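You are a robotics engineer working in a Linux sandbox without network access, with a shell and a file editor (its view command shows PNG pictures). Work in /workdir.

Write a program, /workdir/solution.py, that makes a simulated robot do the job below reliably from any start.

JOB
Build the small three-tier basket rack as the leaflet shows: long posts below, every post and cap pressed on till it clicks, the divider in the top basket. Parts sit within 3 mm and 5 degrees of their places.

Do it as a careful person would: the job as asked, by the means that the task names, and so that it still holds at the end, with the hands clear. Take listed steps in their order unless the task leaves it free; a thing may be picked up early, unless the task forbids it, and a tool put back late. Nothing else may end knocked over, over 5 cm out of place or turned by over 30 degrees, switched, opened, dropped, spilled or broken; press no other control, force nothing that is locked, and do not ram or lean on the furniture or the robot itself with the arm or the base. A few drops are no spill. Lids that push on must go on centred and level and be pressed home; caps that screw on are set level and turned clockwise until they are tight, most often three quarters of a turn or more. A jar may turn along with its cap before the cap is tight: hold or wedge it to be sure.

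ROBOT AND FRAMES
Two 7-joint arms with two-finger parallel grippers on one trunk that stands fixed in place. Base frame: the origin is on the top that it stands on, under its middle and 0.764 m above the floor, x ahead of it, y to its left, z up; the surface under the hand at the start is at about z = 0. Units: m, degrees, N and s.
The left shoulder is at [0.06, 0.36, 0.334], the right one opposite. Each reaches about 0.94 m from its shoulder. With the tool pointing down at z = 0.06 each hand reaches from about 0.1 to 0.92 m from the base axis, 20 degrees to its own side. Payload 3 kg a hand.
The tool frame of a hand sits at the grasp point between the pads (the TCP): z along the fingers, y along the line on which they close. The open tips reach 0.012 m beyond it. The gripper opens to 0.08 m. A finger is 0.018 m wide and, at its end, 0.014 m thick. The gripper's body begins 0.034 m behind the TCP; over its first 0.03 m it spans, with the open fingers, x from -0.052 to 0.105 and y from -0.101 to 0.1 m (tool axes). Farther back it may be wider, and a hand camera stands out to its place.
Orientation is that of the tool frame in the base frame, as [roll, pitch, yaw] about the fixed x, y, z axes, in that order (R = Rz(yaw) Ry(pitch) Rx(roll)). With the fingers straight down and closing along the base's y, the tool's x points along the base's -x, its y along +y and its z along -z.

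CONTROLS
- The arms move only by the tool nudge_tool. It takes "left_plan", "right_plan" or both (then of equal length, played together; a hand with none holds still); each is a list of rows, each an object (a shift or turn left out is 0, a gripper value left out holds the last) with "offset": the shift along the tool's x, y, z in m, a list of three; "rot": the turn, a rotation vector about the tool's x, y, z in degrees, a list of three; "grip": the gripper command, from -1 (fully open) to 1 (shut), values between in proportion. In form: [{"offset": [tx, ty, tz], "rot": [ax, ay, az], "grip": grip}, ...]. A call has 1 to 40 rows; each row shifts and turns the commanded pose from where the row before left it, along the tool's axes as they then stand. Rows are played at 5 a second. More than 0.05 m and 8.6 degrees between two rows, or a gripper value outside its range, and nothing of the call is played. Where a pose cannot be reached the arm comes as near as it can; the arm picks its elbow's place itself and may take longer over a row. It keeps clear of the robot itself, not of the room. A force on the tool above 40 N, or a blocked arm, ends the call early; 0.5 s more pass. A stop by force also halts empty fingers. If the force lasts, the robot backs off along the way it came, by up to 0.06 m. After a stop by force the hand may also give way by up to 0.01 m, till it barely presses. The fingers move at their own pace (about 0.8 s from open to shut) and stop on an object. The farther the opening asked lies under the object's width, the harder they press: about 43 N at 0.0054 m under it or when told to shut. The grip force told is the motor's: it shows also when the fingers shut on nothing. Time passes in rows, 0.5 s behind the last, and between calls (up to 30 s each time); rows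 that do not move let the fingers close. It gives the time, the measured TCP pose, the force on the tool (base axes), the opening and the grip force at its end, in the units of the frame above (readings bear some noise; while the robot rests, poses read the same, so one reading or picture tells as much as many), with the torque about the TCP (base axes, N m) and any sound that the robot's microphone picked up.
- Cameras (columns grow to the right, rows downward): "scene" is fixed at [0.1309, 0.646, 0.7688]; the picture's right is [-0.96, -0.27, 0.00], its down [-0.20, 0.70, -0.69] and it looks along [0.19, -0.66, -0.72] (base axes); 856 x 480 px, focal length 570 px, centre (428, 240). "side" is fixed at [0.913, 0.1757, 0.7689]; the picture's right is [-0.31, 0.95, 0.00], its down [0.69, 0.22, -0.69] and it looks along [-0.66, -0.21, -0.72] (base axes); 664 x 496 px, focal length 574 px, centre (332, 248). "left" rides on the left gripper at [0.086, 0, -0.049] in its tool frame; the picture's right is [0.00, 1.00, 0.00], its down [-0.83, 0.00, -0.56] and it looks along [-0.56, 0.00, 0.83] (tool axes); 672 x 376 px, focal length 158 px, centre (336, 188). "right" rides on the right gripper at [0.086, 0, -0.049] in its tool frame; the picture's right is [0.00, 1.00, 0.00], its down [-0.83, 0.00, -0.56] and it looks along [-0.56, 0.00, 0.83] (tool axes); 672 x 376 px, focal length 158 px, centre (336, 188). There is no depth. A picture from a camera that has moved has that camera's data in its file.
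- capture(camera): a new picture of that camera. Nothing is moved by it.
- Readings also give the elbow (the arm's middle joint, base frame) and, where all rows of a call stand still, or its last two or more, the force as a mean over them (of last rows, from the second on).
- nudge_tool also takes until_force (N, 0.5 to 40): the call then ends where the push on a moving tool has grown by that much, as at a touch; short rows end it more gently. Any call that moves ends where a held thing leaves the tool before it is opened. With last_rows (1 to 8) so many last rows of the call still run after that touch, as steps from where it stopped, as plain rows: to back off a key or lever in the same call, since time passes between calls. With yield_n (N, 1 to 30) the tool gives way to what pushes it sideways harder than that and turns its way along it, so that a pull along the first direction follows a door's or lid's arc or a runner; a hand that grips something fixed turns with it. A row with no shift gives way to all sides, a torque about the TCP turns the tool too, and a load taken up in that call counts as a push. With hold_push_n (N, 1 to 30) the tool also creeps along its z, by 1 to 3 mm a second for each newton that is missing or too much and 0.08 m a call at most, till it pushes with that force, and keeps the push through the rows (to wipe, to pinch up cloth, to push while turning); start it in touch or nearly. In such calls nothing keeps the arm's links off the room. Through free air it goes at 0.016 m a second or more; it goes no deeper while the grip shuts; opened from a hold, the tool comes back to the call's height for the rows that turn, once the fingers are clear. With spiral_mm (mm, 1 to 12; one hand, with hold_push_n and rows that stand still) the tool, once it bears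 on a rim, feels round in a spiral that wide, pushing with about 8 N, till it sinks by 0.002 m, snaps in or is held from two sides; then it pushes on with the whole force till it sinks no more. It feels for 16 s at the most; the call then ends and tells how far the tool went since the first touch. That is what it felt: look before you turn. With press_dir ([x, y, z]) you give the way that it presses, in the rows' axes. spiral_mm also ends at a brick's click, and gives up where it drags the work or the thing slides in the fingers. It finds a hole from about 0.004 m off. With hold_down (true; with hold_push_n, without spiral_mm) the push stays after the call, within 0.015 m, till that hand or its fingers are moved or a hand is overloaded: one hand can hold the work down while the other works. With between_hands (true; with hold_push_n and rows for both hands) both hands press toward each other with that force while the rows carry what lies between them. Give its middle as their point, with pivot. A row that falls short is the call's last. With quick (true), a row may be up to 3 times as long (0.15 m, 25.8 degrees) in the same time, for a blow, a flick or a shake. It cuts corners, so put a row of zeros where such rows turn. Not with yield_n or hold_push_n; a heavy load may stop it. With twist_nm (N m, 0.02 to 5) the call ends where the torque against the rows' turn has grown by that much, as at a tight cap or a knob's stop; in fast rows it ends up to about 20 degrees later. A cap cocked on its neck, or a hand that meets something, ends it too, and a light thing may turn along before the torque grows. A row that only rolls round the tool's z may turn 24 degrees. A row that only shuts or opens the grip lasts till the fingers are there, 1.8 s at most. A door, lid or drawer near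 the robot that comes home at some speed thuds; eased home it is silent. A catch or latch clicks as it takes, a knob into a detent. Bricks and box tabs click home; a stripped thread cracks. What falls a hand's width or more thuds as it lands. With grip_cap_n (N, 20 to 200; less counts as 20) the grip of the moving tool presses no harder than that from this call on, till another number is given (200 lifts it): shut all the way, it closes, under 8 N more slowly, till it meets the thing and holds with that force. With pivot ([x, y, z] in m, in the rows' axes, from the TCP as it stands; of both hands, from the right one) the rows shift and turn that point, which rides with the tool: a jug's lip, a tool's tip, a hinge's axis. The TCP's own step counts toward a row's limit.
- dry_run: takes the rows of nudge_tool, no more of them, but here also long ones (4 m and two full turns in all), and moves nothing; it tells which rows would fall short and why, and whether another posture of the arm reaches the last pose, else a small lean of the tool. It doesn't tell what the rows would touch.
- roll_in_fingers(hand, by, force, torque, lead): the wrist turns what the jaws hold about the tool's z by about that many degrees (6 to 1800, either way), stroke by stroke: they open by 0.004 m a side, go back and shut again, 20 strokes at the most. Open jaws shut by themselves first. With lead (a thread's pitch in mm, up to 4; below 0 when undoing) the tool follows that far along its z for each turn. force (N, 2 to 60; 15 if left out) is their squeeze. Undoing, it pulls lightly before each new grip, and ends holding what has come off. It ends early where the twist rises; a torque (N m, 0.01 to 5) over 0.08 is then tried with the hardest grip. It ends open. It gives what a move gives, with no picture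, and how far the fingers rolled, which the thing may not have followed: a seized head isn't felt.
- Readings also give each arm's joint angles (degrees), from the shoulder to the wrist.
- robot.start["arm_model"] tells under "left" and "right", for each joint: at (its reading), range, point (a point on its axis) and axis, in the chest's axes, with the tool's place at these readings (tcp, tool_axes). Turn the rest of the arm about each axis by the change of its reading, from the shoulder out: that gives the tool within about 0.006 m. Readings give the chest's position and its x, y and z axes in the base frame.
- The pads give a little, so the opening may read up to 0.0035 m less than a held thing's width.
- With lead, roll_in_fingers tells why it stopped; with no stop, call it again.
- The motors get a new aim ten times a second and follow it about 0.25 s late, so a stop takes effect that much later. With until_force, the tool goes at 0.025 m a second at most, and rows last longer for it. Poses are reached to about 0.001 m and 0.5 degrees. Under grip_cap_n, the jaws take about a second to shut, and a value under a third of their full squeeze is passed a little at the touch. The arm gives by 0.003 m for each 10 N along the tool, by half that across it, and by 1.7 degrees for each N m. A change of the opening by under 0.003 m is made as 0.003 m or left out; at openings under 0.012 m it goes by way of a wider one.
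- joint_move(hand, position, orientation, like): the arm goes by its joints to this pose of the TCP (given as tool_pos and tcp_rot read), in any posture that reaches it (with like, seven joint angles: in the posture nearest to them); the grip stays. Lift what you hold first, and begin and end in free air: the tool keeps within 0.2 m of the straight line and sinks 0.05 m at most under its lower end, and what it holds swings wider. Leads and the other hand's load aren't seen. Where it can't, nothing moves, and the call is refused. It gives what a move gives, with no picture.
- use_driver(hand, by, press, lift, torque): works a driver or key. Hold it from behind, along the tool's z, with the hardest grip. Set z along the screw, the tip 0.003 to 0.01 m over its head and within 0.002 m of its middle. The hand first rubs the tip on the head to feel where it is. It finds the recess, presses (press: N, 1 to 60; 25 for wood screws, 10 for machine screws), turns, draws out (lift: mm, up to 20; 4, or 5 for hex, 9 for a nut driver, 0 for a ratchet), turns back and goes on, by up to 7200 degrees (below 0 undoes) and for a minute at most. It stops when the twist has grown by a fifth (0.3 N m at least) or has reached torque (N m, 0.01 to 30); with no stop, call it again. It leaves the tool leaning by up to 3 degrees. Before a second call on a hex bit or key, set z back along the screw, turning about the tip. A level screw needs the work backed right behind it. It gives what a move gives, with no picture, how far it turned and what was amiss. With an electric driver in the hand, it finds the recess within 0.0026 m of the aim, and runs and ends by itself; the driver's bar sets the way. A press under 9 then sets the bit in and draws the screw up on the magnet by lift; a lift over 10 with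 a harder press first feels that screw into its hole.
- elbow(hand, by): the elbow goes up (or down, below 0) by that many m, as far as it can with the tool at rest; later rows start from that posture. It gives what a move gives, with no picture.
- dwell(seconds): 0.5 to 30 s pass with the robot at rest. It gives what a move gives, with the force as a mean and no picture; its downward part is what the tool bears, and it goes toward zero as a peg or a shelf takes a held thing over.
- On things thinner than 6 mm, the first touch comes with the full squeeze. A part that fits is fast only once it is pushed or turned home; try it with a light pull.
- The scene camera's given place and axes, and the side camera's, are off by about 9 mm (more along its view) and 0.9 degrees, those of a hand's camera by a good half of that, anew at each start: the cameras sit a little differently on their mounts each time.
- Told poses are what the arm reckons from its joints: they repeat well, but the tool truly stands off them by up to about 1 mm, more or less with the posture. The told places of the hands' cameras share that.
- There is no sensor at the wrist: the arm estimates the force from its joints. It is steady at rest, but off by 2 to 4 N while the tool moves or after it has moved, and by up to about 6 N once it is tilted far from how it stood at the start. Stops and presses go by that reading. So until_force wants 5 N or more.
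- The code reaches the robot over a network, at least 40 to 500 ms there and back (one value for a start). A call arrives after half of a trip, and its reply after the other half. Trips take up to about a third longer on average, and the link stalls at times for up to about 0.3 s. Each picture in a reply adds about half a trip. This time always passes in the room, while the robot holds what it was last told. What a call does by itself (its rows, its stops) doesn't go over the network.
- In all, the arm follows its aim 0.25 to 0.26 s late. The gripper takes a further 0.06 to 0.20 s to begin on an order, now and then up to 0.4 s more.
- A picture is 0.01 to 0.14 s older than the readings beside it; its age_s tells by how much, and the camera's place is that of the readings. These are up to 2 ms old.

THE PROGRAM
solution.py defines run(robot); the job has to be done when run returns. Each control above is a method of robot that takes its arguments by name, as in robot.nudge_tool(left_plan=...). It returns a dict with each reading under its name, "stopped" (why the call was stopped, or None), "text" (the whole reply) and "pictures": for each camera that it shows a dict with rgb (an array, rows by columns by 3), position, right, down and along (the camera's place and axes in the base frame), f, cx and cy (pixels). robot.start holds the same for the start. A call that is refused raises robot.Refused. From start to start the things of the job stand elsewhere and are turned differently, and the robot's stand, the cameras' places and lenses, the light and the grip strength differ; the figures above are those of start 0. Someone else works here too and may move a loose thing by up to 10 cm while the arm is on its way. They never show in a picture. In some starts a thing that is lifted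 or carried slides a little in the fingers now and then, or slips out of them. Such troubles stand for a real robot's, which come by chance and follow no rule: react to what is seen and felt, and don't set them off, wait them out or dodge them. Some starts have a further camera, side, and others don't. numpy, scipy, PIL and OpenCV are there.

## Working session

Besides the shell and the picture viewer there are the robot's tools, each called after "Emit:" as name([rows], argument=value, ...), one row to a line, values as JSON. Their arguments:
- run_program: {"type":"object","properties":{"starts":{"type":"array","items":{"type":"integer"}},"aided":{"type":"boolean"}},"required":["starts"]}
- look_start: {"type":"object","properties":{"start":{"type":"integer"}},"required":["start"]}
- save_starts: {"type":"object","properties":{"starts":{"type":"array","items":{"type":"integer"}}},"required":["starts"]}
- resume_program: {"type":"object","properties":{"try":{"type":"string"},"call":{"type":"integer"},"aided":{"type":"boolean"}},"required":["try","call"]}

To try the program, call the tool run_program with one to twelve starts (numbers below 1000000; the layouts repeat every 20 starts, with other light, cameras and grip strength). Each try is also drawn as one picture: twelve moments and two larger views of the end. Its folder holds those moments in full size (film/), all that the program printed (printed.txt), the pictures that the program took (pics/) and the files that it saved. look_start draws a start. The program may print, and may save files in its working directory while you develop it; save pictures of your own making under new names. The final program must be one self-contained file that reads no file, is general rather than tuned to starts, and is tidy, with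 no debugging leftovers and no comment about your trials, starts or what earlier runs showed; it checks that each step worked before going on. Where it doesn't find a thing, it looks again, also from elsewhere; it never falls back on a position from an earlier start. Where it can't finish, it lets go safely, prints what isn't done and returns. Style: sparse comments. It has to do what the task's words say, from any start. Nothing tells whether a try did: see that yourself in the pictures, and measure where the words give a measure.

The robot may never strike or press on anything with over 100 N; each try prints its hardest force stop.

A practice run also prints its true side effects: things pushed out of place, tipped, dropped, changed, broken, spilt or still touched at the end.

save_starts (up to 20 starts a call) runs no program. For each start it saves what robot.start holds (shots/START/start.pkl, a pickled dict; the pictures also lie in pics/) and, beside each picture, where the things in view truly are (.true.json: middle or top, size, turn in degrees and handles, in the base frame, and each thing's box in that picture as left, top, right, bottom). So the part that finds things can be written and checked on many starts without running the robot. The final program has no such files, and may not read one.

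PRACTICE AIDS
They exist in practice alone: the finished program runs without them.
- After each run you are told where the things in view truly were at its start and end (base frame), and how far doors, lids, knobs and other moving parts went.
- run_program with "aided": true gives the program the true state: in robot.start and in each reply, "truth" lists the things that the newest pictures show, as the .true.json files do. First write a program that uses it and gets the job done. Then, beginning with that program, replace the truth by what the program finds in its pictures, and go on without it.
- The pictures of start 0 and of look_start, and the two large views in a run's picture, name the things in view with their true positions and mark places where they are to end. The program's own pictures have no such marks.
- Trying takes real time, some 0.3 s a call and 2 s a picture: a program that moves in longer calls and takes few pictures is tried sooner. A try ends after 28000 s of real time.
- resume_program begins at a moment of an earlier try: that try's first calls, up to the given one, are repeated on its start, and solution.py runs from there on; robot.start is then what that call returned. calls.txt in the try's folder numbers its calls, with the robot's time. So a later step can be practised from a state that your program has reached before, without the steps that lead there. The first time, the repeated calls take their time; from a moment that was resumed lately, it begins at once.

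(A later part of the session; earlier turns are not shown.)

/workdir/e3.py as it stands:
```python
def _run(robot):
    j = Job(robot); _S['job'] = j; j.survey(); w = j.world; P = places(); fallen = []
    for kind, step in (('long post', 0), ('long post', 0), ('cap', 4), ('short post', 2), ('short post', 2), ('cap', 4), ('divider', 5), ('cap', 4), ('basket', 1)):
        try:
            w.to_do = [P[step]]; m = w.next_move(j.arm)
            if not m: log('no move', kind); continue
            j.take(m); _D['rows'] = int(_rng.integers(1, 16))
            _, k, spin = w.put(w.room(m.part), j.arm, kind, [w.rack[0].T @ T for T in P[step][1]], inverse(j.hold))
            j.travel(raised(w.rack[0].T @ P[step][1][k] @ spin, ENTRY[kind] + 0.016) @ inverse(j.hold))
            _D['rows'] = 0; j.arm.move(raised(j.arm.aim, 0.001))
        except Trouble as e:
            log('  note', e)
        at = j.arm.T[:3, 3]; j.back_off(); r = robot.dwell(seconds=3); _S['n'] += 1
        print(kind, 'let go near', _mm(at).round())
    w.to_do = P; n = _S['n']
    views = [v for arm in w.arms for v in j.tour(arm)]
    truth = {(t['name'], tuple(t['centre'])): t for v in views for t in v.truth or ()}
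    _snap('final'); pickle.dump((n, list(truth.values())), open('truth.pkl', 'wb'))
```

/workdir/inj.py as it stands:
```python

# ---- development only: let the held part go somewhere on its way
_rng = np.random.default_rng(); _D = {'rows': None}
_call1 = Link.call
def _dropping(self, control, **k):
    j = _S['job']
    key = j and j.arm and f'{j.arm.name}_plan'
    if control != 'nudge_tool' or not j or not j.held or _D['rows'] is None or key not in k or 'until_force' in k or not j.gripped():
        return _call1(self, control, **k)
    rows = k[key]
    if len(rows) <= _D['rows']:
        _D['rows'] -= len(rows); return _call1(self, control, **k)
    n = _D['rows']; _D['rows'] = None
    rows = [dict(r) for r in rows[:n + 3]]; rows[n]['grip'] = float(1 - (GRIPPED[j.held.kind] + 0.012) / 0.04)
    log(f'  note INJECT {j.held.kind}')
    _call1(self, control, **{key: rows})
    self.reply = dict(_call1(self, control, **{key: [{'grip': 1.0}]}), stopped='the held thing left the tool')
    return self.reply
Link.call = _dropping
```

View /workdir/v/a.png

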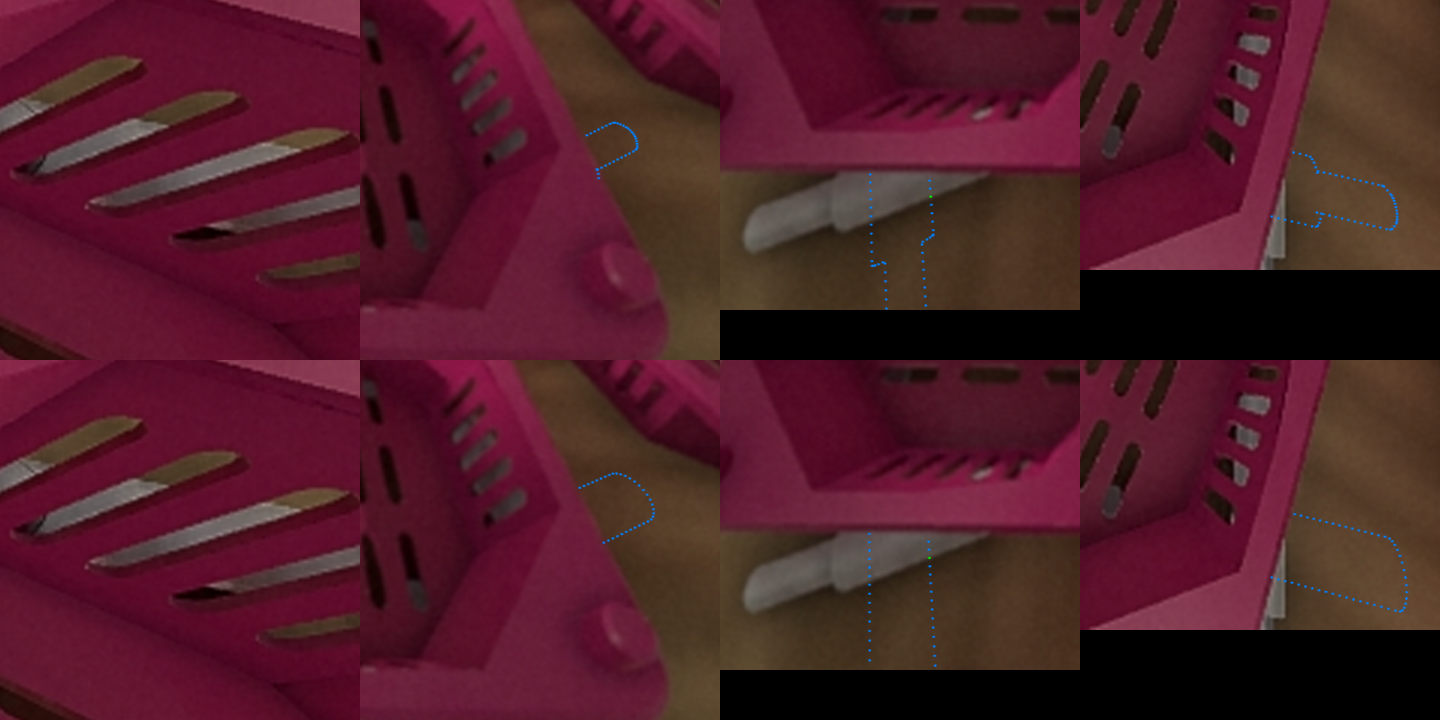

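```bash
cd /workdir && wc -l src/*.py tail.py inj.py e3.py && cat src/a_model.py src/b_vision.py
```

```text
  198 src/a_model.py
  225 src/b_vision.py
  251 src/c_find.py
  206 src/d_arm.py
  266 src/e_plan.py
  378 src/f_job.py
   95 tail.py
   19 inj.py
   18 e3.py
 1656 total
"""Builds the three-tier basket rack: posts, baskets, caps and divider, guided by the hand cameras."""
from collections import Counter, namedtuple
from itertools import product

import cv2
import numpy as np
from scipy import ndimage, optimize
from scipy.spatial import ConvexHull, cKDTree
from scipy.spatial.transform import Rotation

# Sizes of the parts (m). A basket's origin is the middle of its rim's top, x along its length;
# the others have theirs in the middle of their foot.
BOARD_Z = 0.009
RIM = (0.100, 0.068)
MOUTH = (0.0914, 0.0595, 0.0324)
CORNERS = [(x, y) for x in (-0.087, 0.087) for y in (-0.055, 0.055)]
BASKET_HEIGHT, FOOTED_HEIGHT, BOSS, FLOOR = 0.046, 0.051, 0.012, 0.0025
WALL_SLOPE = 10.0
PEG, SPIGOT, PEG_RADIUS, CHAMFER = 0.012, 0.024, 0.0048, 0.0015
LENGTH = {'long post': 0.102, 'short post': 0.082, 'cap': 0.022, 'divider': 0.052}
RADIUS = {'long post': 0.008, 'short post': 0.008, 'cap': 0.0095}
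ROUND = tuple(RADIUS)
KIT = {'footed basket': 1, 'basket': 2, 'long post': 4, 'short post': 4, 'cap': 4, 'divider': 1}
UP = np.array([0.0, 0.0, 1.0])


class Trouble(Exception):
    """A step did not work out; the job looks again and goes on from what it finds."""


def turn(axis, degrees):
    return Rotation.from_euler(axis, degrees, degrees=True).as_matrix()


def pose(position=(0, 0, 0), rotation=np.eye(3)):
    T = np.eye(4)
    T[:3, :3], T[:3, 3] = rotation, position
    return T


def inverse(T):
    return np.linalg.inv(T)


def apply(T, points):
    return np.asarray(points) @ T[:3, :3].T + T[:3, 3]


def shifted(T, by):
    return pose(T[:3, 3] + by, T[:3, :3])


def raised(T, by):
    return shifted(T, UP * by)


def difference(A, B):
    """Shift and rotation vector (rad) that take B to A."""
    return np.r_[A[:3, 3] - B[:3, 3], Rotation.from_matrix(A[:3, :3] @ B[:3, :3].T).as_rotvec()]


def displaced(T, step):
    return pose(T[:3, 3] + step[:3], Rotation.from_rotvec(step[3:]).as_matrix() @ T[:3, :3])


def lean(T):
    return np.degrees(np.arccos(np.clip(T[2, 2], -1, 1)))


def heading(T):
    return np.degrees(np.arctan2(T[1, 0], T[0, 0]))


def unit(v):
    return v / (np.linalg.norm(v, axis=-1, keepdims=True) + 1e-12)


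def pointing(yaw, pitch=0.0, roll=0.0):
    """Tool axes: fingers down, then leant about the closing line (pitch) and across it (roll)."""
    return turn('z', yaw) @ turn('y', pitch) @ turn('x', roll) @ np.diag([-1.0, 1.0, -1.0])


class Solid:
    """A convex piece: its faces, and points along its edges with the two faces that meet there."""

    def __init__(self, vertices, spacing=0.002):
        vertices = np.asarray(vertices, float)
        hull = ConvexHull(vertices)
        self.vertices = vertices[hull.vertices]
        self.faces = hull.equations[np.unique(hull.equations.round(5), axis=0, return_index=True)[1]]
        self.centre = (vertices.min(0) + vertices.max(0)) / 2
        self.radius = np.linalg.norm(vertices - self.centre, axis=1).max()
        rows = []
        for i, (corners, others) in enumerate(zip(hull.simplices, hull.neighbors)):
            for k, j in enumerate(others):
                first, second = hull.equations[i, :3], hull.equations[j, :3]
                if j > i and first @ second < 0.9999:
                    a, b = vertices[np.delete(corners, k)]
                    rows += [np.r_[p, step, first, second] for p, step in along(a, b, spacing)]
        self.edges = np.array(rows).reshape(-1, 4, 3)

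    def entry(self, eye, rays):
        """How far along each ray it is entered (in ray lengths); inf for a miss."""
        out = np.full(len(rays), np.inf)
        near = np.linalg.norm(np.cross(unit(rays), self.centre - eye), axis=1) < self.radius
        if near.any():
            rate = rays[near] @ self.faces[:, :3].T
            t = -(self.faces[:, :3] @ eye + self.faces[:, 3]) / np.where(abs(rate) < 1e-12, 1e-12, rate)
            enter, leave = np.where(rate < 0, t, 0).max(1), np.where(rate >= 0, t, np.inf).min(1)
            out[near] = np.where(enter < leave, enter, np.inf)
        return out


def along(a, b, spacing):
    n = int(np.ceil(np.linalg.norm(b - a) / spacing))
    return [(a + (b - a) * (i + 0.5) / n, (b - a) / n) for i in range(n)]


def lathe(profile, x=0.0, y=0.0, sides=32):
    angles = np.arange(sides) * 2 * np.pi / sides
    return [(x + r * np.cos(a), y + r * np.sin(a), z) for r, z in profile for a in angles]


def octagon(a, b, cut, z):
    half = [(a, b - cut), (a - cut, b), (cut - a, b), (-a, b - cut)]
    return [(s * x, s * y, z) for s in (1, -1) for x, y in half]


def box(low, high):
    return [(x, y, z) for x in (low[0], high[0]) for y in (low[1], high[1]) for z in (low[2], high[2])]


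def pin(z, top, x=0.0, y=0.0):
    return Solid(lathe([(PEG_RADIUS, z), (PEG_RADIUS, top - 0.0015), (PEG_RADIUS - 0.0012, top)], x, y))


class Shape:
    def __init__(self, kind):
        self.pink = 'basket' in kind
        self.creases = np.zeros((0, 3, 3))
        if self.pink:
            rim = [(0.0101, 0.0), (0.0126, -0.002), (0.0126, -0.0072)]
            self.solids = [Solid([p for c in CORNERS for p in lathe(rim, *c)], 0.003),
                           Solid(octagon(0.0945, 0.0622, 0.0338, -0.002)
                                 + octagon(0.0857, 0.0537, 0.027, -0.0454), 0.004)]
            if kind == 'footed basket':
                self.solids += [pin(0, PEG, *c) for c in CORNERS]
            mouth = np.array(octagon(*MOUTH, 0.0))
            self.creases = np.array([(*e, UP) for a, b in zip(mouth, np.roll(mouth, -1, 0))
                                     for e in along(a, b, 0.003)[1:-1]])
            self.height = FOOTED_HEIGHT if kind == 'footed basket' else BASKET_HEIGHT
        elif kind == 'cap':
            dome = [(RADIUS[kind] * np.cos(a), 0.0140 + 0.008 * np.sin(a)) for a in np.radians([0, 20, 40, 60, 80])]
            self.solids = [Solid(lathe([(RADIUS[kind], 0)] + dome, sides=24))]
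        elif kind == 'divider':
            self.solids = [Solid([(s * x, y, z) for x, z in outline for s in (-1, 1) for y in (-0.0015, 0.0015)])
                           for outline in ([(0.049, 0), (0.056, 0.040)], [(0.017, 0.040), (0.013, LENGTH[kind])])]
        else:
            shoulder = LENGTH[kind] - SPIGOT
            self.solids = [Solid(lathe([(RADIUS[kind], 0), (RADIUS[kind], shoulder)])), pin(shoulder, LENGTH[kind])]
        self.vertices = np.vstack([s.vertices for s in self.solids])
        skin = np.vstack([s.edges[:, 0] for s in self.solids] + [self.creases[:, 0], self.vertices])
        self.skin = skin[np.unique((skin / 0.004).round(), axis=0, return_index=True)[1]]


SHAPES = {kind: Shape(kind) for kind in KIT}


class Part:
    def __init__(self, kind, T):
        self.kind, self.shape, self.T = kind, SHAPES[kind], T
        self.clicked, self.cleared_at = False, None

    @property
    def middle(self):
        return apply(self.T, (self.shape.vertices.min(0) + self.shape.vertices.max(0)) / 2)

    @property
    def hulls(self):
        return [apply(self.T, solid.vertices) for solid in self.shape.solids]

    @property
    def span(self):
        z = apply(self.T, self.shape.vertices)[:, 2]
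        return z.min(), z.max()


HAND = [((-0.020, -0.101, -0.060), (0.020, 0.101, -0.034)), ((-0.033, -0.104, -0.130), (0.033, 0.104, -0.058)),
        ((-0.053, -0.018, -0.086), (-0.025, 0.018, -0.043)), ((0.064, -0.022, -0.105), (0.114, 0.022, -0.046)),
        ((0.025, -0.008, -0.102), (0.070, 0.008, -0.068)), ((-0.045, -0.090, -0.160), (0.045, 0.045, -0.100))]


def finger_boxes(opening):
    h = opening / 2
    one = [((-0.0095, h, -0.007), (0.0095, h + 0.0145, 0.012)), ((-0.010, h + 0.009, -0.015), (0.010, h + 0.021, -0.007)),
           ((-0.011, h + 0.011, -0.036), (0.011, h + 0.027, -0.015))]
    return one + [((a[0], -b[1], a[2]), (b[0], -a[1], b[2])) for a, b in one]


CAMERA = pose((0.086, 0, -0.049), turn('y', -34.2) @ turn('z', 90))
PALM_ROW = 305
SWELL = 0.5
HOLD_DOUBT = {'long post': (0.5, 0.5, 0.2, 0.3, 1.5, 0.01), 'short post': (0.5, 0.5, 0.2, 0.3, 1.5, 0.01),
              'cap': (0.2, 0.3, 1, 0.3, 1, 0.01), 'basket': (3, 1.5, 2, 3, 3, 1), 'divider': (1, 0.7, 1.5, 0.5, 3, 0.5)}


class Camera:
    """What is learnt about a hand camera: its true seat on the mount, and the board's colour in it."""

    def __init__(self):
        self.seat = np.eye(4)
        self.wood = (0.6, 0.26)


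class View:
    def __init__(self, picture, camera, opening):
        u, _, vt = np.linalg.svd(np.array([picture['right'], picture['down'], picture['along']]).T)
        self.told = pose(picture['position'], u @ vt)
        self.tool = self.told @ inverse(CAMERA)
        self.camera = camera
        self.f, self.centre = picture['f'], np.array([picture['cx'], picture['cy']]) - 0.5
        self.rgb = picture['rgb'].astype(np.float32)
        logs = np.log(cv2.GaussianBlur(self.rgb, (0, 0), 0.6) + 3)
        self.warm, self.red = logs[..., 0] - logs[..., 2], logs[..., 0] - logs[..., 1]
        self.fingers = np.array([box(*b) for b in finger_boxes(opening)]).reshape(2, -1, 3)
        self.grade()

    @property
    def T(self):
        return self.told @ self.camera.seat

    def grade(self):
        """Rates each pixel as basket pink, as white plastic, as wood and as free of the hand."""
        warm, red = self.warm - self.camera.wood[0], self.red - self.camera.wood[1]
        self.pink = np.clip((red - warm / 2 - 0.22) / 0.3, 0, 1)
        self.solid_pink = cv2.morphologyEx(self.pink, cv2.MORPH_CLOSE, np.ones((5, 5)))
        self.white = np.clip((-warm - 0.12) / 0.26, 0, 1) * np.clip(1 - self.pink * 2, 0, 1)
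        self.white *= np.clip((self.rgb.mean(2) - 25) / 20, 0, 1) * np.clip((warm + 1.0) / 0.15, 0, 1)
        self.wood = np.exp(-(warm / 0.22) ** 4 - ((red - warm / 2) / 0.1) ** 4)
        self.free = self.uncovered([apply(self.tool, finger) for finger in self.fingers])
        self.free[PALM_ROW:] = 0

    def uncovered(self, hulls, margin=1):
        mask = np.ones(self.warm.shape, np.float32)
        for hull in hulls:
            pixels, local = self.project(hull)
            pixels = pixels[local[:, 2] > 0.01]
            if len(pixels):
                cv2.fillConvexPoly(mask, cv2.convexHull(pixels.round().astype(np.int32)), 0)
        return cv2.erode(mask, np.ones((3, 3)), iterations=margin)

    def project(self, points):
        local = apply(inverse(self.T), points)
        depth = local[..., 2]
        pixels = local[..., :2] / np.maximum(depth, 1e-3)[..., None] * self.f + self.centre
        return np.where(depth[..., None] > 0.01, pixels, -999.0), local

    @staticmethod
    def read(image, pixels, method=cv2.INTER_LINEAR):
        pixels = np.clip(pixels, -999, 9999).astype(np.float32)
        return cv2.remap(image, pixels[..., 0], pixels[..., 1], method)


def outline(view, part, scene):
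    """The part's edges that the view should show: points, tangent-plane normals, weights, crease flags."""
    eye = apply(inverse(part.T), view.T[:3, 3])
    rows = []
    for index, solid in enumerate(part.shape.solids):
        point, step, first, second = solid.edges.transpose(1, 0, 2)
        a, b = ((point - eye) * first).sum(1), ((point - eye) * second).sum(1)
        normal = unit(first * abs(b)[:, None] + second * abs(a)[:, None])
        rows.append(np.c_[point, step, normal, np.full(len(a), index)][a * b < 0])
    point, step, facing = part.shape.creases.transpose(1, 0, 2)
    shows = (unit(eye - point) * facing).sum(1) > 0.25
    rows.append(np.c_[point, step, unit(np.cross(step, point - eye)), np.full(len(step), -1)][shows])
    rows = np.vstack(rows)
    owner, points, normals = rows[:, 9], apply(part.T, rows[:, :3]), rows[:, 6:9] @ part.T[:3, :3].T
    rays = points - view.T[:3, 3]
    reach = np.linalg.norm(rays, axis=1)
    weights = np.linalg.norm(np.cross(rows[:, 3:6] @ part.T[:3, :3].T, unit(rays)), axis=1) / reach * view.f
    keep = view.read(view.free, view.project(points)[0][None])[0] > 0.9
    beside = rays + normals * (2.0 * reach / view.f)[:, None]
    for other in [part] + [p for p in scene if p is not part]:
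        local = inverse(other.T)
        eye, middle = apply(local, view.T[:3, 3]), apply(local, part.middle)
        if other is not part and other.shape.pink and other.shape.solids[1].entry(middle, UP[None])[0] == 0:
            ways = beside @ local[:3, :3].T
            crossing = eye[:2] - ways[:, :2] * eye[2] / ways[:, 2:]
            keep &= (eye[2] + ways[:, 2] > 0) | (abs(crossing) < MOUTH[:2]).all(1)
            continue
        for index, solid in enumerate(other.shape.solids):
            test = keep & (owner != index) & ((owner >= 0) | (index > 1)) if other is part else keep
            entry = solid.entry(eye, beside[test] @ local[:3, :3].T)
            blends = (other.shape.pink == part.shape.pink) & (owner[test] >= 0)
            keep[np.flatnonzero(test)[entry < np.where(blends, np.inf, 1.0)]] = False
    return points[keep], normals[keep], np.minimum(weights[keep], 3.0) / 3.0, owner[keep] < 0


class Edges:
    """A part's edges in one view, each with the place where the picture shows it."""

    def __init__(self, view, part, scene, reach):
        self.view, self.part, self.swell = view, part, 0.0
        points, normals, self.expected, crease = outline(view, part, scene)
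        self.points, self.outer = apply(inverse(part.T), points), ~crease
        self.normal = unit((normals @ view.T[:3, :3])[:, :2])
        self.found, self.weight = view.project(points)[0], np.zeros(len(points))
        if not len(points):
            return
        steps = np.arange(-reach - 2, reach + 2.01, 0.5)
        line = self.found[:, None] + self.normal[:, None] * steps[:, None]
        tangent = (self.normal[:, ::-1] * (1, -1))[:, None]
        colour = sum(view.read(view.rgb, line + tangent * k, cv2.INTER_CUBIC) for k in (-0.8, 0, 0.8)) / 3
        match = view.read(view.pink if part.shape.pink else view.white, line)
        inside, outside = match[:, :-8], match[:, 8:]
        # A change of brightness alone may be shading, so it counts for little at an outline.
        own = unit(colour[:, :-8])
        change = colour[:, 6:-2] - colour[:, 2:-6]
        change -= np.where(crease, 0.0, 0.75)[:, None, None] * own * (change * own).sum(2, keepdims=True)
        strength = np.linalg.norm(change, axis=2) * 100 / (colour[:, 4:-4].mean(2) + 30)
        gate = np.clip(inside * 2, 0, 1) * np.clip(0.35 + 1.5 * (inside - outside), 0, 1)
        gate[crease] = np.minimum(inside, outside)[crease]
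        peak = (strength[:, 1:-1] >= strength[:, :-2]) & (strength[:, 1:-1] > strength[:, 2:])
        sure = (gate * strength ** 2 / (strength ** 2 + 8.0 ** 2))[:, 1:-1] * peak
        best = (sure * np.exp(-0.5 * (steps[5:-5] / reach) ** 2)).argmax(1)
        i = np.arange(len(best))
        a, b, c = (strength[i, best + k] for k in range(3))
        offset = steps[best + 5] + np.clip(0.25 * (a - c) / np.minimum(a - 2 * b + c, -1e-6), -0.25, 0.25)
        self.found = self.found + self.normal * offset[:, None]
        self.weight = self.expected * sure[i, best] * np.where(crease, 0.6, 1.0)

    def errors(self):
        """Pixel errors, the edge points, and the errors' gradients by those points."""
        points = apply(self.part.T, self.points)
        pixels, local = self.view.project(points)
        depth = np.maximum(local[:, 2:], 0.01)
        gradient = np.c_[self.normal, -(self.normal * local[:, :2]).sum(1, keepdims=True) / depth] * self.view.f / depth
        return ((pixels - self.found) * self.normal).sum(1), points, gradient @ self.view.T[:3, :3].T


class Body:
    """Parts that move as one in a fit, with the doubt in their pose (mm and degrees, about the given frame)."""

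    def __init__(self, parts, doubt, frame=None, shown=None):
        self.parts, self.shown = parts, parts if shown is None else shown
        self.start = self.T = pose(parts[0].middle) if frame is None else frame
        scale = np.r_[np.full(3, 1e-3), np.full(3, np.pi / 180)] * doubt
        self.stiffness = np.kron(np.eye(2), self.T[:3, :3]).T / scale[:, None]

    def move(self, step):
        moved = displaced(self.T, step)
        for part in self.parts:
            part.T = moved @ inverse(self.T) @ part.T
        self.T = moved


def fit(bodies, views, scene, reaches=(5, 3, 2, 2), cameras=()):
    """Moves the bodies (and reseats the cameras) till their edges lie on those in the views."""
    size = 6 * (len(bodies) + len(cameras))
    seat_stiffness = np.diag(1 / np.array([0.006, 0.006, 0.012, 0.012, 0.012, 0.012]))
    for reach in reaches:
        edges = [(i, Edges(v, p, scene, reach)) for i, b in enumerate(bodies) for p in b.shown for v in views]
        for width in (0.6 * reach, 0.35 * reach, 0.2 * reach):
            H, g = np.zeros((size, size)), np.zeros(size)
            priors = [(b.stiffness, difference(b.T, b.start)) for b in bodies]
            priors += [(seat_stiffness, difference(c.seat, np.eye(4))) for c in cameras]
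            for i, (stiffness, strain) in enumerate(priors):
                H[6 * i:6 * i + 6, 6 * i:6 * i + 6] = stiffness.T @ stiffness
                g[6 * i:6 * i + 6] = stiffness.T @ stiffness @ strain
            for i, e in edges:
                error, points, gradient = e.errors()
                J = np.zeros((len(error), size))
                J[:, 6 * i:6 * i + 6] = np.c_[gradient, np.cross(points - bodies[i].T[:3, 3], gradient)]
                if e.view.camera in cameras:
                    k, axes = 6 * (len(bodies) + cameras.index(e.view.camera)), e.view.told[:3, :3]
                    J[:, k:k + 6] = -np.c_[gradient @ axes, np.cross(points - e.view.T[:3, 3], gradient) @ axes]
                weight = e.weight / (1 + ((error + e.swell * e.outer) / width) ** 2) / (0.22 * reach) ** 2
                # Blur swells an outline by an amount that depends on its background; that is fitted out.
                outer = weight * e.outer
                firmness, pull = outer.sum() + SWELL ** -2, J.T @ outer
                e.swell = -(outer @ error) / firmness
                H += J.T @ (J * weight[:, None]) - np.outer(pull, pull) / firmness
                g += J.T @ (error * weight) + pull * e.swell
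            step = -np.linalg.solve(H, g)
            for i, body in enumerate(bodies):
                body.move(step[6 * i:6 * i + 6])
            for i, camera in enumerate(cameras, len(bodies)):
                camera.seat = displaced(camera.seat, step[6 * i:6 * i + 6])


def support(parts, views, scene):
    """How much of the parts' outline the views confirm, and how much they should show (in 3 px lengths)."""
    seen = expected = 0.0
    for e in (Edges(view, part, scene, 2) for part in parts for view in views):
        good = np.clip(2.2 * e.weight, 0, e.expected) * np.exp(-(e.errors()[0] / 1.1) ** 4)
        seen, expected = seen + good[e.outer].sum(), expected + e.expected[e.outer].sum()
    return seen, expected


def share(parts, views, scene):
    seen, expected = support(parts, views, scene)
    return seen / (expected + 2.0)



def slide(view, post):
    """How far along itself a held post is off: its shoulder, in the hand's shadow, ends in a step to light."""
    front = unit(apply(inverse(post.T), view.T[:3, 3]) * (1, 1, 0)) * RADIUS[post.kind]
    shifts = np.arange(-0.012, 0.006, 0.0001)
    heights = (LENGTH[post.kind] - SPIGOT - CHAMFER + shifts)[:, None] * UP
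    lines = np.array([turn('z', yaw) @ front + heights for yaw in range(-15, 16, 5)])
    light = np.log(view.read(view.rgb.mean(2), view.project(apply(post.T, lines))[0], cv2.INTER_CUBIC).mean(0) + 20)
    step = -ndimage.gaussian_filter1d(light, 5, order=1)
    return shifts[step.argmax()] if step.max() > 0.002 else 0.0


def fit_held(view, part, scene):
    """Measures a part in the fingers, where it may have slid down or swung a little."""
    frame = pose(view.tool[:3, 3], turn('z', heading(view.tool)))
    for _ in range(2):
        if 'post' in part.kind:
            part.T = part.T @ pose(UP * slide(view, part))
        fit([Body([part], HOLD_DOUBT[part.kind], frame)], [view], scene, (8, 5, 3, 2))
```

```bash
cd /workdir && cat src/c_find.py
```

```text
CELL = 0.002
GRID = np.stack(np.meshgrid(np.arange(0.08, 0.7, CELL), np.arange(-0.6, 0.6, CELL), [0.0], indexing='ij'), -1)[:, :, 0]
COARSE = GRID[::2, ::2]


def section(views, cells, layers, masks, doubt=0.1):
    """A map of the cells: the mean of the layers over the views that see each, the nearer counting more."""
    total, weights = 0.0, doubt
    for view, layer, mask in zip(views, layers, masks):
        pixels, local = view.project(cells)
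        weight = view.read(mask, pixels) * 0.1 / (0.04 + (local ** 2).sum(-1))
        total, weights = total + weight * view.read(layer, pixels), weights + weight
    return (total / weights).astype(np.float32)


def unhidden(views, parts):
    hulls = [hull for part in parts for hull in part.hulls]
    return [view.free * view.uncovered(hulls) for view in views]


def learn_wood(camera, views):
    """Takes the commonest warm colour in front of the robot for the board's."""
    samples = []
    for view in views:
        pixels = view.project(GRID[40:220:2, 100:-100:2] + UP * BOARD_Z)[0]
        warm, red, free = (view.read(image, pixels) for image in (view.warm, view.red, view.free))
        samples.append(np.c_[warm.ravel(), red.ravel()][((free > 0.9) & (red - warm / 2 < 0.12)).ravel()])
    samples = np.vstack(samples)
    camera.wood = np.median(samples[samples[:, 0] > np.percentile(samples[:, 0], 80) - 0.25], 0).tolist()
    for view in views:
        view.grade()


class Board:
    def __init__(self, views):
        wood = section(views, GRID + UP * BOARD_Z, [v.wood for v in views], [v.free * (1 - v.pink) for v in views])
        wood = ndimage.binary_opening(wood > 0.5)
        labels, count = ndimage.label(ndimage.binary_dilation(wood, iterations=2))
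        labels *= wood
        sizes = np.bincount(labels.ravel())[1:]
        if not count or sizes.max() * CELL ** 2 < 0.04:
            raise Trouble('the board is not in sight')
        cells = GRID[labels == sizes.argmax() + 1][:, :2].astype(np.float32)
        middle, size, angle = cv2.minAreaRect(cells)
        quarters = round(angle / 90)
        self.T = pose((*middle, BOARD_Z), turn('z', angle - 90 * quarters))
        self.half = np.roll(size, quarters) / 2
        steps = np.linspace(-1, 1, 15)
        self.top = apply(self.T, [(x * self.half[0], y * self.half[1], 0) for x in steps for y in steps])
        self.leaflet = self.behind(0.01, 25, 0)

    def margin(self, points):
        """How far the points lie inside its edges."""
        return (self.half - abs(apply(inverse(self.T), points)[..., :2])).min(-1)

    def behind(self, gap, slope, skew):
        """A plane that leans back from beyond the far edge; its x axis points away from the robot."""
        return self.T @ pose((self.half[0] + gap, 0, -BOARD_Z), turn('z', skew) @ turn('y', slope))

    def find_leaflet(self, views, masks):
        """Its plane is the one on which the views agree about the printed pictures."""
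        sheet = np.stack(np.meshgrid(0.0, np.arange(-0.2, 0.2, 0.003), np.arange(0.02, 0.24, 0.003)), -1)[:, 0]

        def discord(setting):
            pixels = [v.project(apply(self.behind(*setting), sheet))[0] for v in views]
            seen = np.array([View.read(mask, p) for mask, p in zip(masks, pixels)])
            pink = np.array([View.read(v.pink, p) for v, p in zip(views, pixels)]) * seen
            return 1 - (pink * (pink.sum(0) - pink)).sum() / ((pink ** 2 * (seen.sum(0) - seen)).sum() + 1e-6)

        rough = min(product(np.arange(0.0, 0.08, 0.008), range(15, 41, 5), [0]), key=discord)
        simplex = rough + np.vstack([np.zeros(3), np.diag([0.006, 3, 2])])
        best = optimize.minimize(discord, rough, method='Nelder-Mead',
                                 options={'initial_simplex': simplex, 'xatol': 0.1, 'fatol': 1e-3})
        if best.fun < 0.3:
            self.leaflet = self.behind(*best.x)

    def headroom(self, points):
        """Distances from the board's top, and from the leaflet and whatever may stand round the board."""
        local = apply(inverse(self.T), points)
        height = local[..., 2]
        clutter = np.maximum(self.margin(points) + 0.045, height - 0.06)
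        ends = (self.half[1] + 0.1 - abs(local[..., 1])) * 0.87 + height * 0.5
        around = np.minimum.reduce([clutter, ends, -apply(inverse(self.leaflet), points)[..., 0]])
        return height, np.maximum(around, height - 0.36)


def basket_spots(views, z):
    """Poses at which a pink rim seems to lie at height z, the likeliest first."""
    pink = section(views, COARSE + UP * z, [v.solid_pink for v in views], [v.free for v in views])
    offsets = np.stack(np.meshgrid(*[np.arange(-36, 37) * 2 * CELL] * 2, indexing='ij'), -1)
    yaws, scores = np.arange(0, 180, 3), []
    for yaw in yaws:
        outside = (abs(offsets @ turn('z', yaw)[:2, :2]) - RIM).max(-1)
        rim, around = (outside < 0) & (outside > -0.02), (outside > 0.002) & (outside < 0.018)
        scores.append(cv2.filter2D(pink ** 2, -1, rim / rim.sum() - around / around.sum()))
    best, which, spots = np.max(scores, 0), np.argmax(scores, 0), []
    while best.max() > 0.3 and len(spots) < 6:
        cell = np.unravel_index(best.argmax(), best.shape)
        spots.append(pose(COARSE[cell] + UP * z, turn('z', yaws[which[cell]])))
        best[np.linalg.norm(COARSE - COARSE[cell], axis=-1) < 0.12] = 0
    return spots


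def standing(kind, T):
    """A basket that stands level on the board, about at that pose."""
    return Part(kind, pose((*T[:2, 3], BOARD_Z + SHAPES[kind].height), turn('z', heading(T))))


def resting(part, reach=5.0):
    """A body for a part that lies on a level top: free to slide, and to turn unless that changes nothing."""
    spin = 0.01 if part.kind in ROUND and lean(part.T) < 5 else reach
    return Body([part], (reach, reach, 0.5, 0.01, 0.01, spin))


def nearest(views, point, count):
    sees = [v for v in views if v.read(v.free, v.project(np.array([[point]]))[0])[0, 0] > 0.9]
    return sorted(sees, key=lambda v: np.linalg.norm(v.T[:3, 3] - point))[:count]


def white_spots(views, board, hidden_by):
    """Round and slim white patches just over the board: (place, heading, slim)."""
    masks = [mask * (1 - v.pink) * cv2.erode(1 - v.uncovered([board.top]), np.ones((7, 7)))
             for v, mask in zip(views, unhidden(views, hidden_by))]
    white = section(views, GRID + UP * (BOARD_Z + 0.008), [v.white for v in views], masks)
    offsets = np.stack(np.meshgrid(*[np.arange(-24, 25) * CELL] * 2, indexing='ij'), -1)

    def contrast(core, around):
        return cv2.filter2D(white, -1, core / core.sum() - around / around.sum())

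    radius, yaws = np.linalg.norm(offsets, axis=-1), np.arange(0, 180, 7.5)
    blobs = contrast(radius < 0.007, (radius > 0.012) & (radius < 0.02))[None]
    bars = [abs(offsets @ turn('z', yaw)[:2, :2]).transpose(2, 0, 1) for yaw in yaws]
    bars = np.array([contrast((u < 0.045) & (v < 0.004), (u < 0.045) & (v > 0.011) & (v < 0.018)) for u, v in bars])
    spots = []
    for scores, least, apart in ((blobs, 0.18, 7), (bars, 0.25, 21)):
        best = scores.max(0)
        for i, j in zip(*np.nonzero((best == ndimage.maximum_filter(best, apart)) & (best > least))):
            spots.append((GRID[i, j] + UP * BOARD_Z, yaws[scores[:, i, j].argmax()], scores is bars))
    return spots


def overlap(a, b):
    """Whether two parts would take up much of the same room."""
    gaps = cKDTree(apply(a.T, a.shape.skin)).query(apply(b.T, b.shape.skin))[0]
    return (gaps < 0.005).mean() > 0.3


def adrift(part):
    """A body for a part that may lie in any way."""
    return Body([part], (5, 5, 5, 8, 8, 0.01 if part.kind in ROUND else 8), pose(part.middle, part.T[:3, :3]))


def merit(part, body, views, scene, reaches):
    """Fits the part, and tells by how much the views bear it out; below 0 if they do not."""
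    close = nearest(views, part.middle, 8)
    fit([body(part)], close, scene, reaches)
    seen, expected = support([part], close, scene)
    return seen - 0.42 * (expected + 10)


def find_standing(views, board, scene, wanted):
    """Tries each wanted kind upright at each white spot, and keeps what the views bear out best."""
    found, wanted = [], [kind for kind in wanted if kind != 'basket']
    spots = white_spots(views, board, [p for p in scene if not p.shape.pink]) if wanted else []
    tried = [Part(kind, pose(spot, turn('z', yaw))) for spot, yaw, slim in spots
             for kind in sorted(set(wanted)) if slim == (kind == 'divider')]
    for rating, part in sorted(((merit(p, resting, views, scene, (4, 2)), p) for p in tried), key=lambda r: -r[0]):
        if rating > 0 and part.kind in wanted and not any(overlap(other, part) for other in found):
            found.append(part)
            wanted.remove(part.kind)
    return found


def unexplained(views, board, scene, pink):
    """Rates the space over the board by how well the views bear out a further part of that colour in each cell."""
    if pink:
        layers, masks = [4 * v.solid_pink - 3 for v in views], unhidden(views, scene)
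    else:
        backdrop = [board.top] + [hull for p in scene if p.shape.pink for hull in p.hulls]
        layers = [v.white - 3 * v.wood - 0.5 * v.pink for v in views]
        masks = [mask * (1 - v.uncovered(backdrop, 0))
                 for v, mask in zip(views, unhidden(views, [p for p in scene if not p.shape.pink]))]
    layers = [cv2.dilate(layer, np.ones((3, 3))) for layer in layers]
    space = np.stack([section(views, COARSE + UP * z, layers, masks, 2.0) for z in np.arange(0, 0.33, 2 * CELL)], -1)
    return np.where(board.margin(COARSE)[..., None] > -0.08, space, -1)


def likely_poses(kind, space, count=6):
    """Distinct poses at which the part would fill well rated cells, found by climbing from many random ones."""
    rng, cells = np.random.default_rng(0), np.argwhere(space > 0.7 * max(space.max(), 0.3))
    if not len(cells):
        return []
    middle = Part(kind, np.eye(4)).middle
    probes = rng.permutation(SHAPES[kind].skin)[:80] - middle
    probes -= np.clip(probes, -0.002, 0.002)

    def rate(places, turns):
        points = places[:, None] + probes @ turns.transpose(0, 2, 1) - COARSE[0, 0]
        return ndimage.map_coordinates(space, points.transpose(2, 0, 1) / (2 * CELL), order=1, cval=-1).mean(1)

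    turns = Rotation.from_quat(rng.normal(size=(20000, 4))).as_matrix()
    places = COARSE[0, 0] + rng.choice(cells, len(turns)) * 2 * CELL - (turns @ rng.choice(probes, len(turns))[..., None])[..., 0]
    rating = rate(places, turns)
    for step in np.geomspace(1, 0.05, 150):
        best = np.argsort(-rating)[:400]
        places, turns, rating = places[best], turns[best], rating[best]
        moved = places + rng.normal(size=places.shape) * 0.008 * step
        turned = Rotation.from_rotvec(rng.normal(size=places.shape) * 0.15 * step).as_matrix() @ turns
        new = rate(moved, turned)
        better = new > rating
        places[better], turns[better], rating[better] = moved[better], turned[better], new[better]
    poses = []
    for i in np.argsort(-rating):
        T = pose(places[i] - turns[i] @ middle, turns[i])
        if rating[i] > 0.05 and len(poses) < count and all(apart(kind, T, other) > 0.015 for other in poses):
            poses.append(T)
    return poses


def apart(kind, A, B):
    """How far a part's corners lie from each other in the two poses, its symmetries aside."""
    corners = np.outer([0, LENGTH[kind]], UP) if kind in ROUND else SHAPES[kind].vertices
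    return min(np.linalg.norm(apply(A @ pose(rotation=turn('z', yaw)), corners) - apply(B, corners), axis=1).max()
               for yaw in (0, 180))


def find_fallen(views, board, scene, wanted):
    """Finds wanted parts in whatever way they lie."""
    found, wanted = [], list(wanted)
    for pink in (True, False):
        while kinds := sorted({kind for kind in wanted if (kind == 'basket') == pink}):
            known = scene + found
            space = unexplained(views, board, known, pink)
            tried = [Part(kind, T) for kind in kinds for T in likely_poses(kind, space)]
            rated = [(merit(p, adrift, views, known, (8, 8, 5, 3, 2) if pink else (5, 3, 2)), p) for p in tried]
            rated = [(rating, p) for rating, p in rated if rating > 0 and not any(overlap(q, p) for q in known)]
            if not rated:
                break
            found.append(max(rated, key=lambda r: r[0])[1])
            wanted.remove(found[-1].kind)
    return found


def right_way_up(cap, views, scene):
    """A cap looks much the same lying as standing, so both are tried."""
    ways = [np.eye(3)] + [turn('z', yaw) @ turn('y', 90) for yaw in range(0, 360, 45)]
    tried = [Part('cap', pose(cap.middle - axes[:, 2] * LENGTH['cap'] / 2, axes)) for axes in ways]
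    others = [p for p in scene if p is not cap]
    ratings = [merit(p, adrift, views, others, (3, 2)) for p in tried]
    cap.T = tried[np.argmax(ratings * np.r_[1.15, np.ones(8)])].T
```

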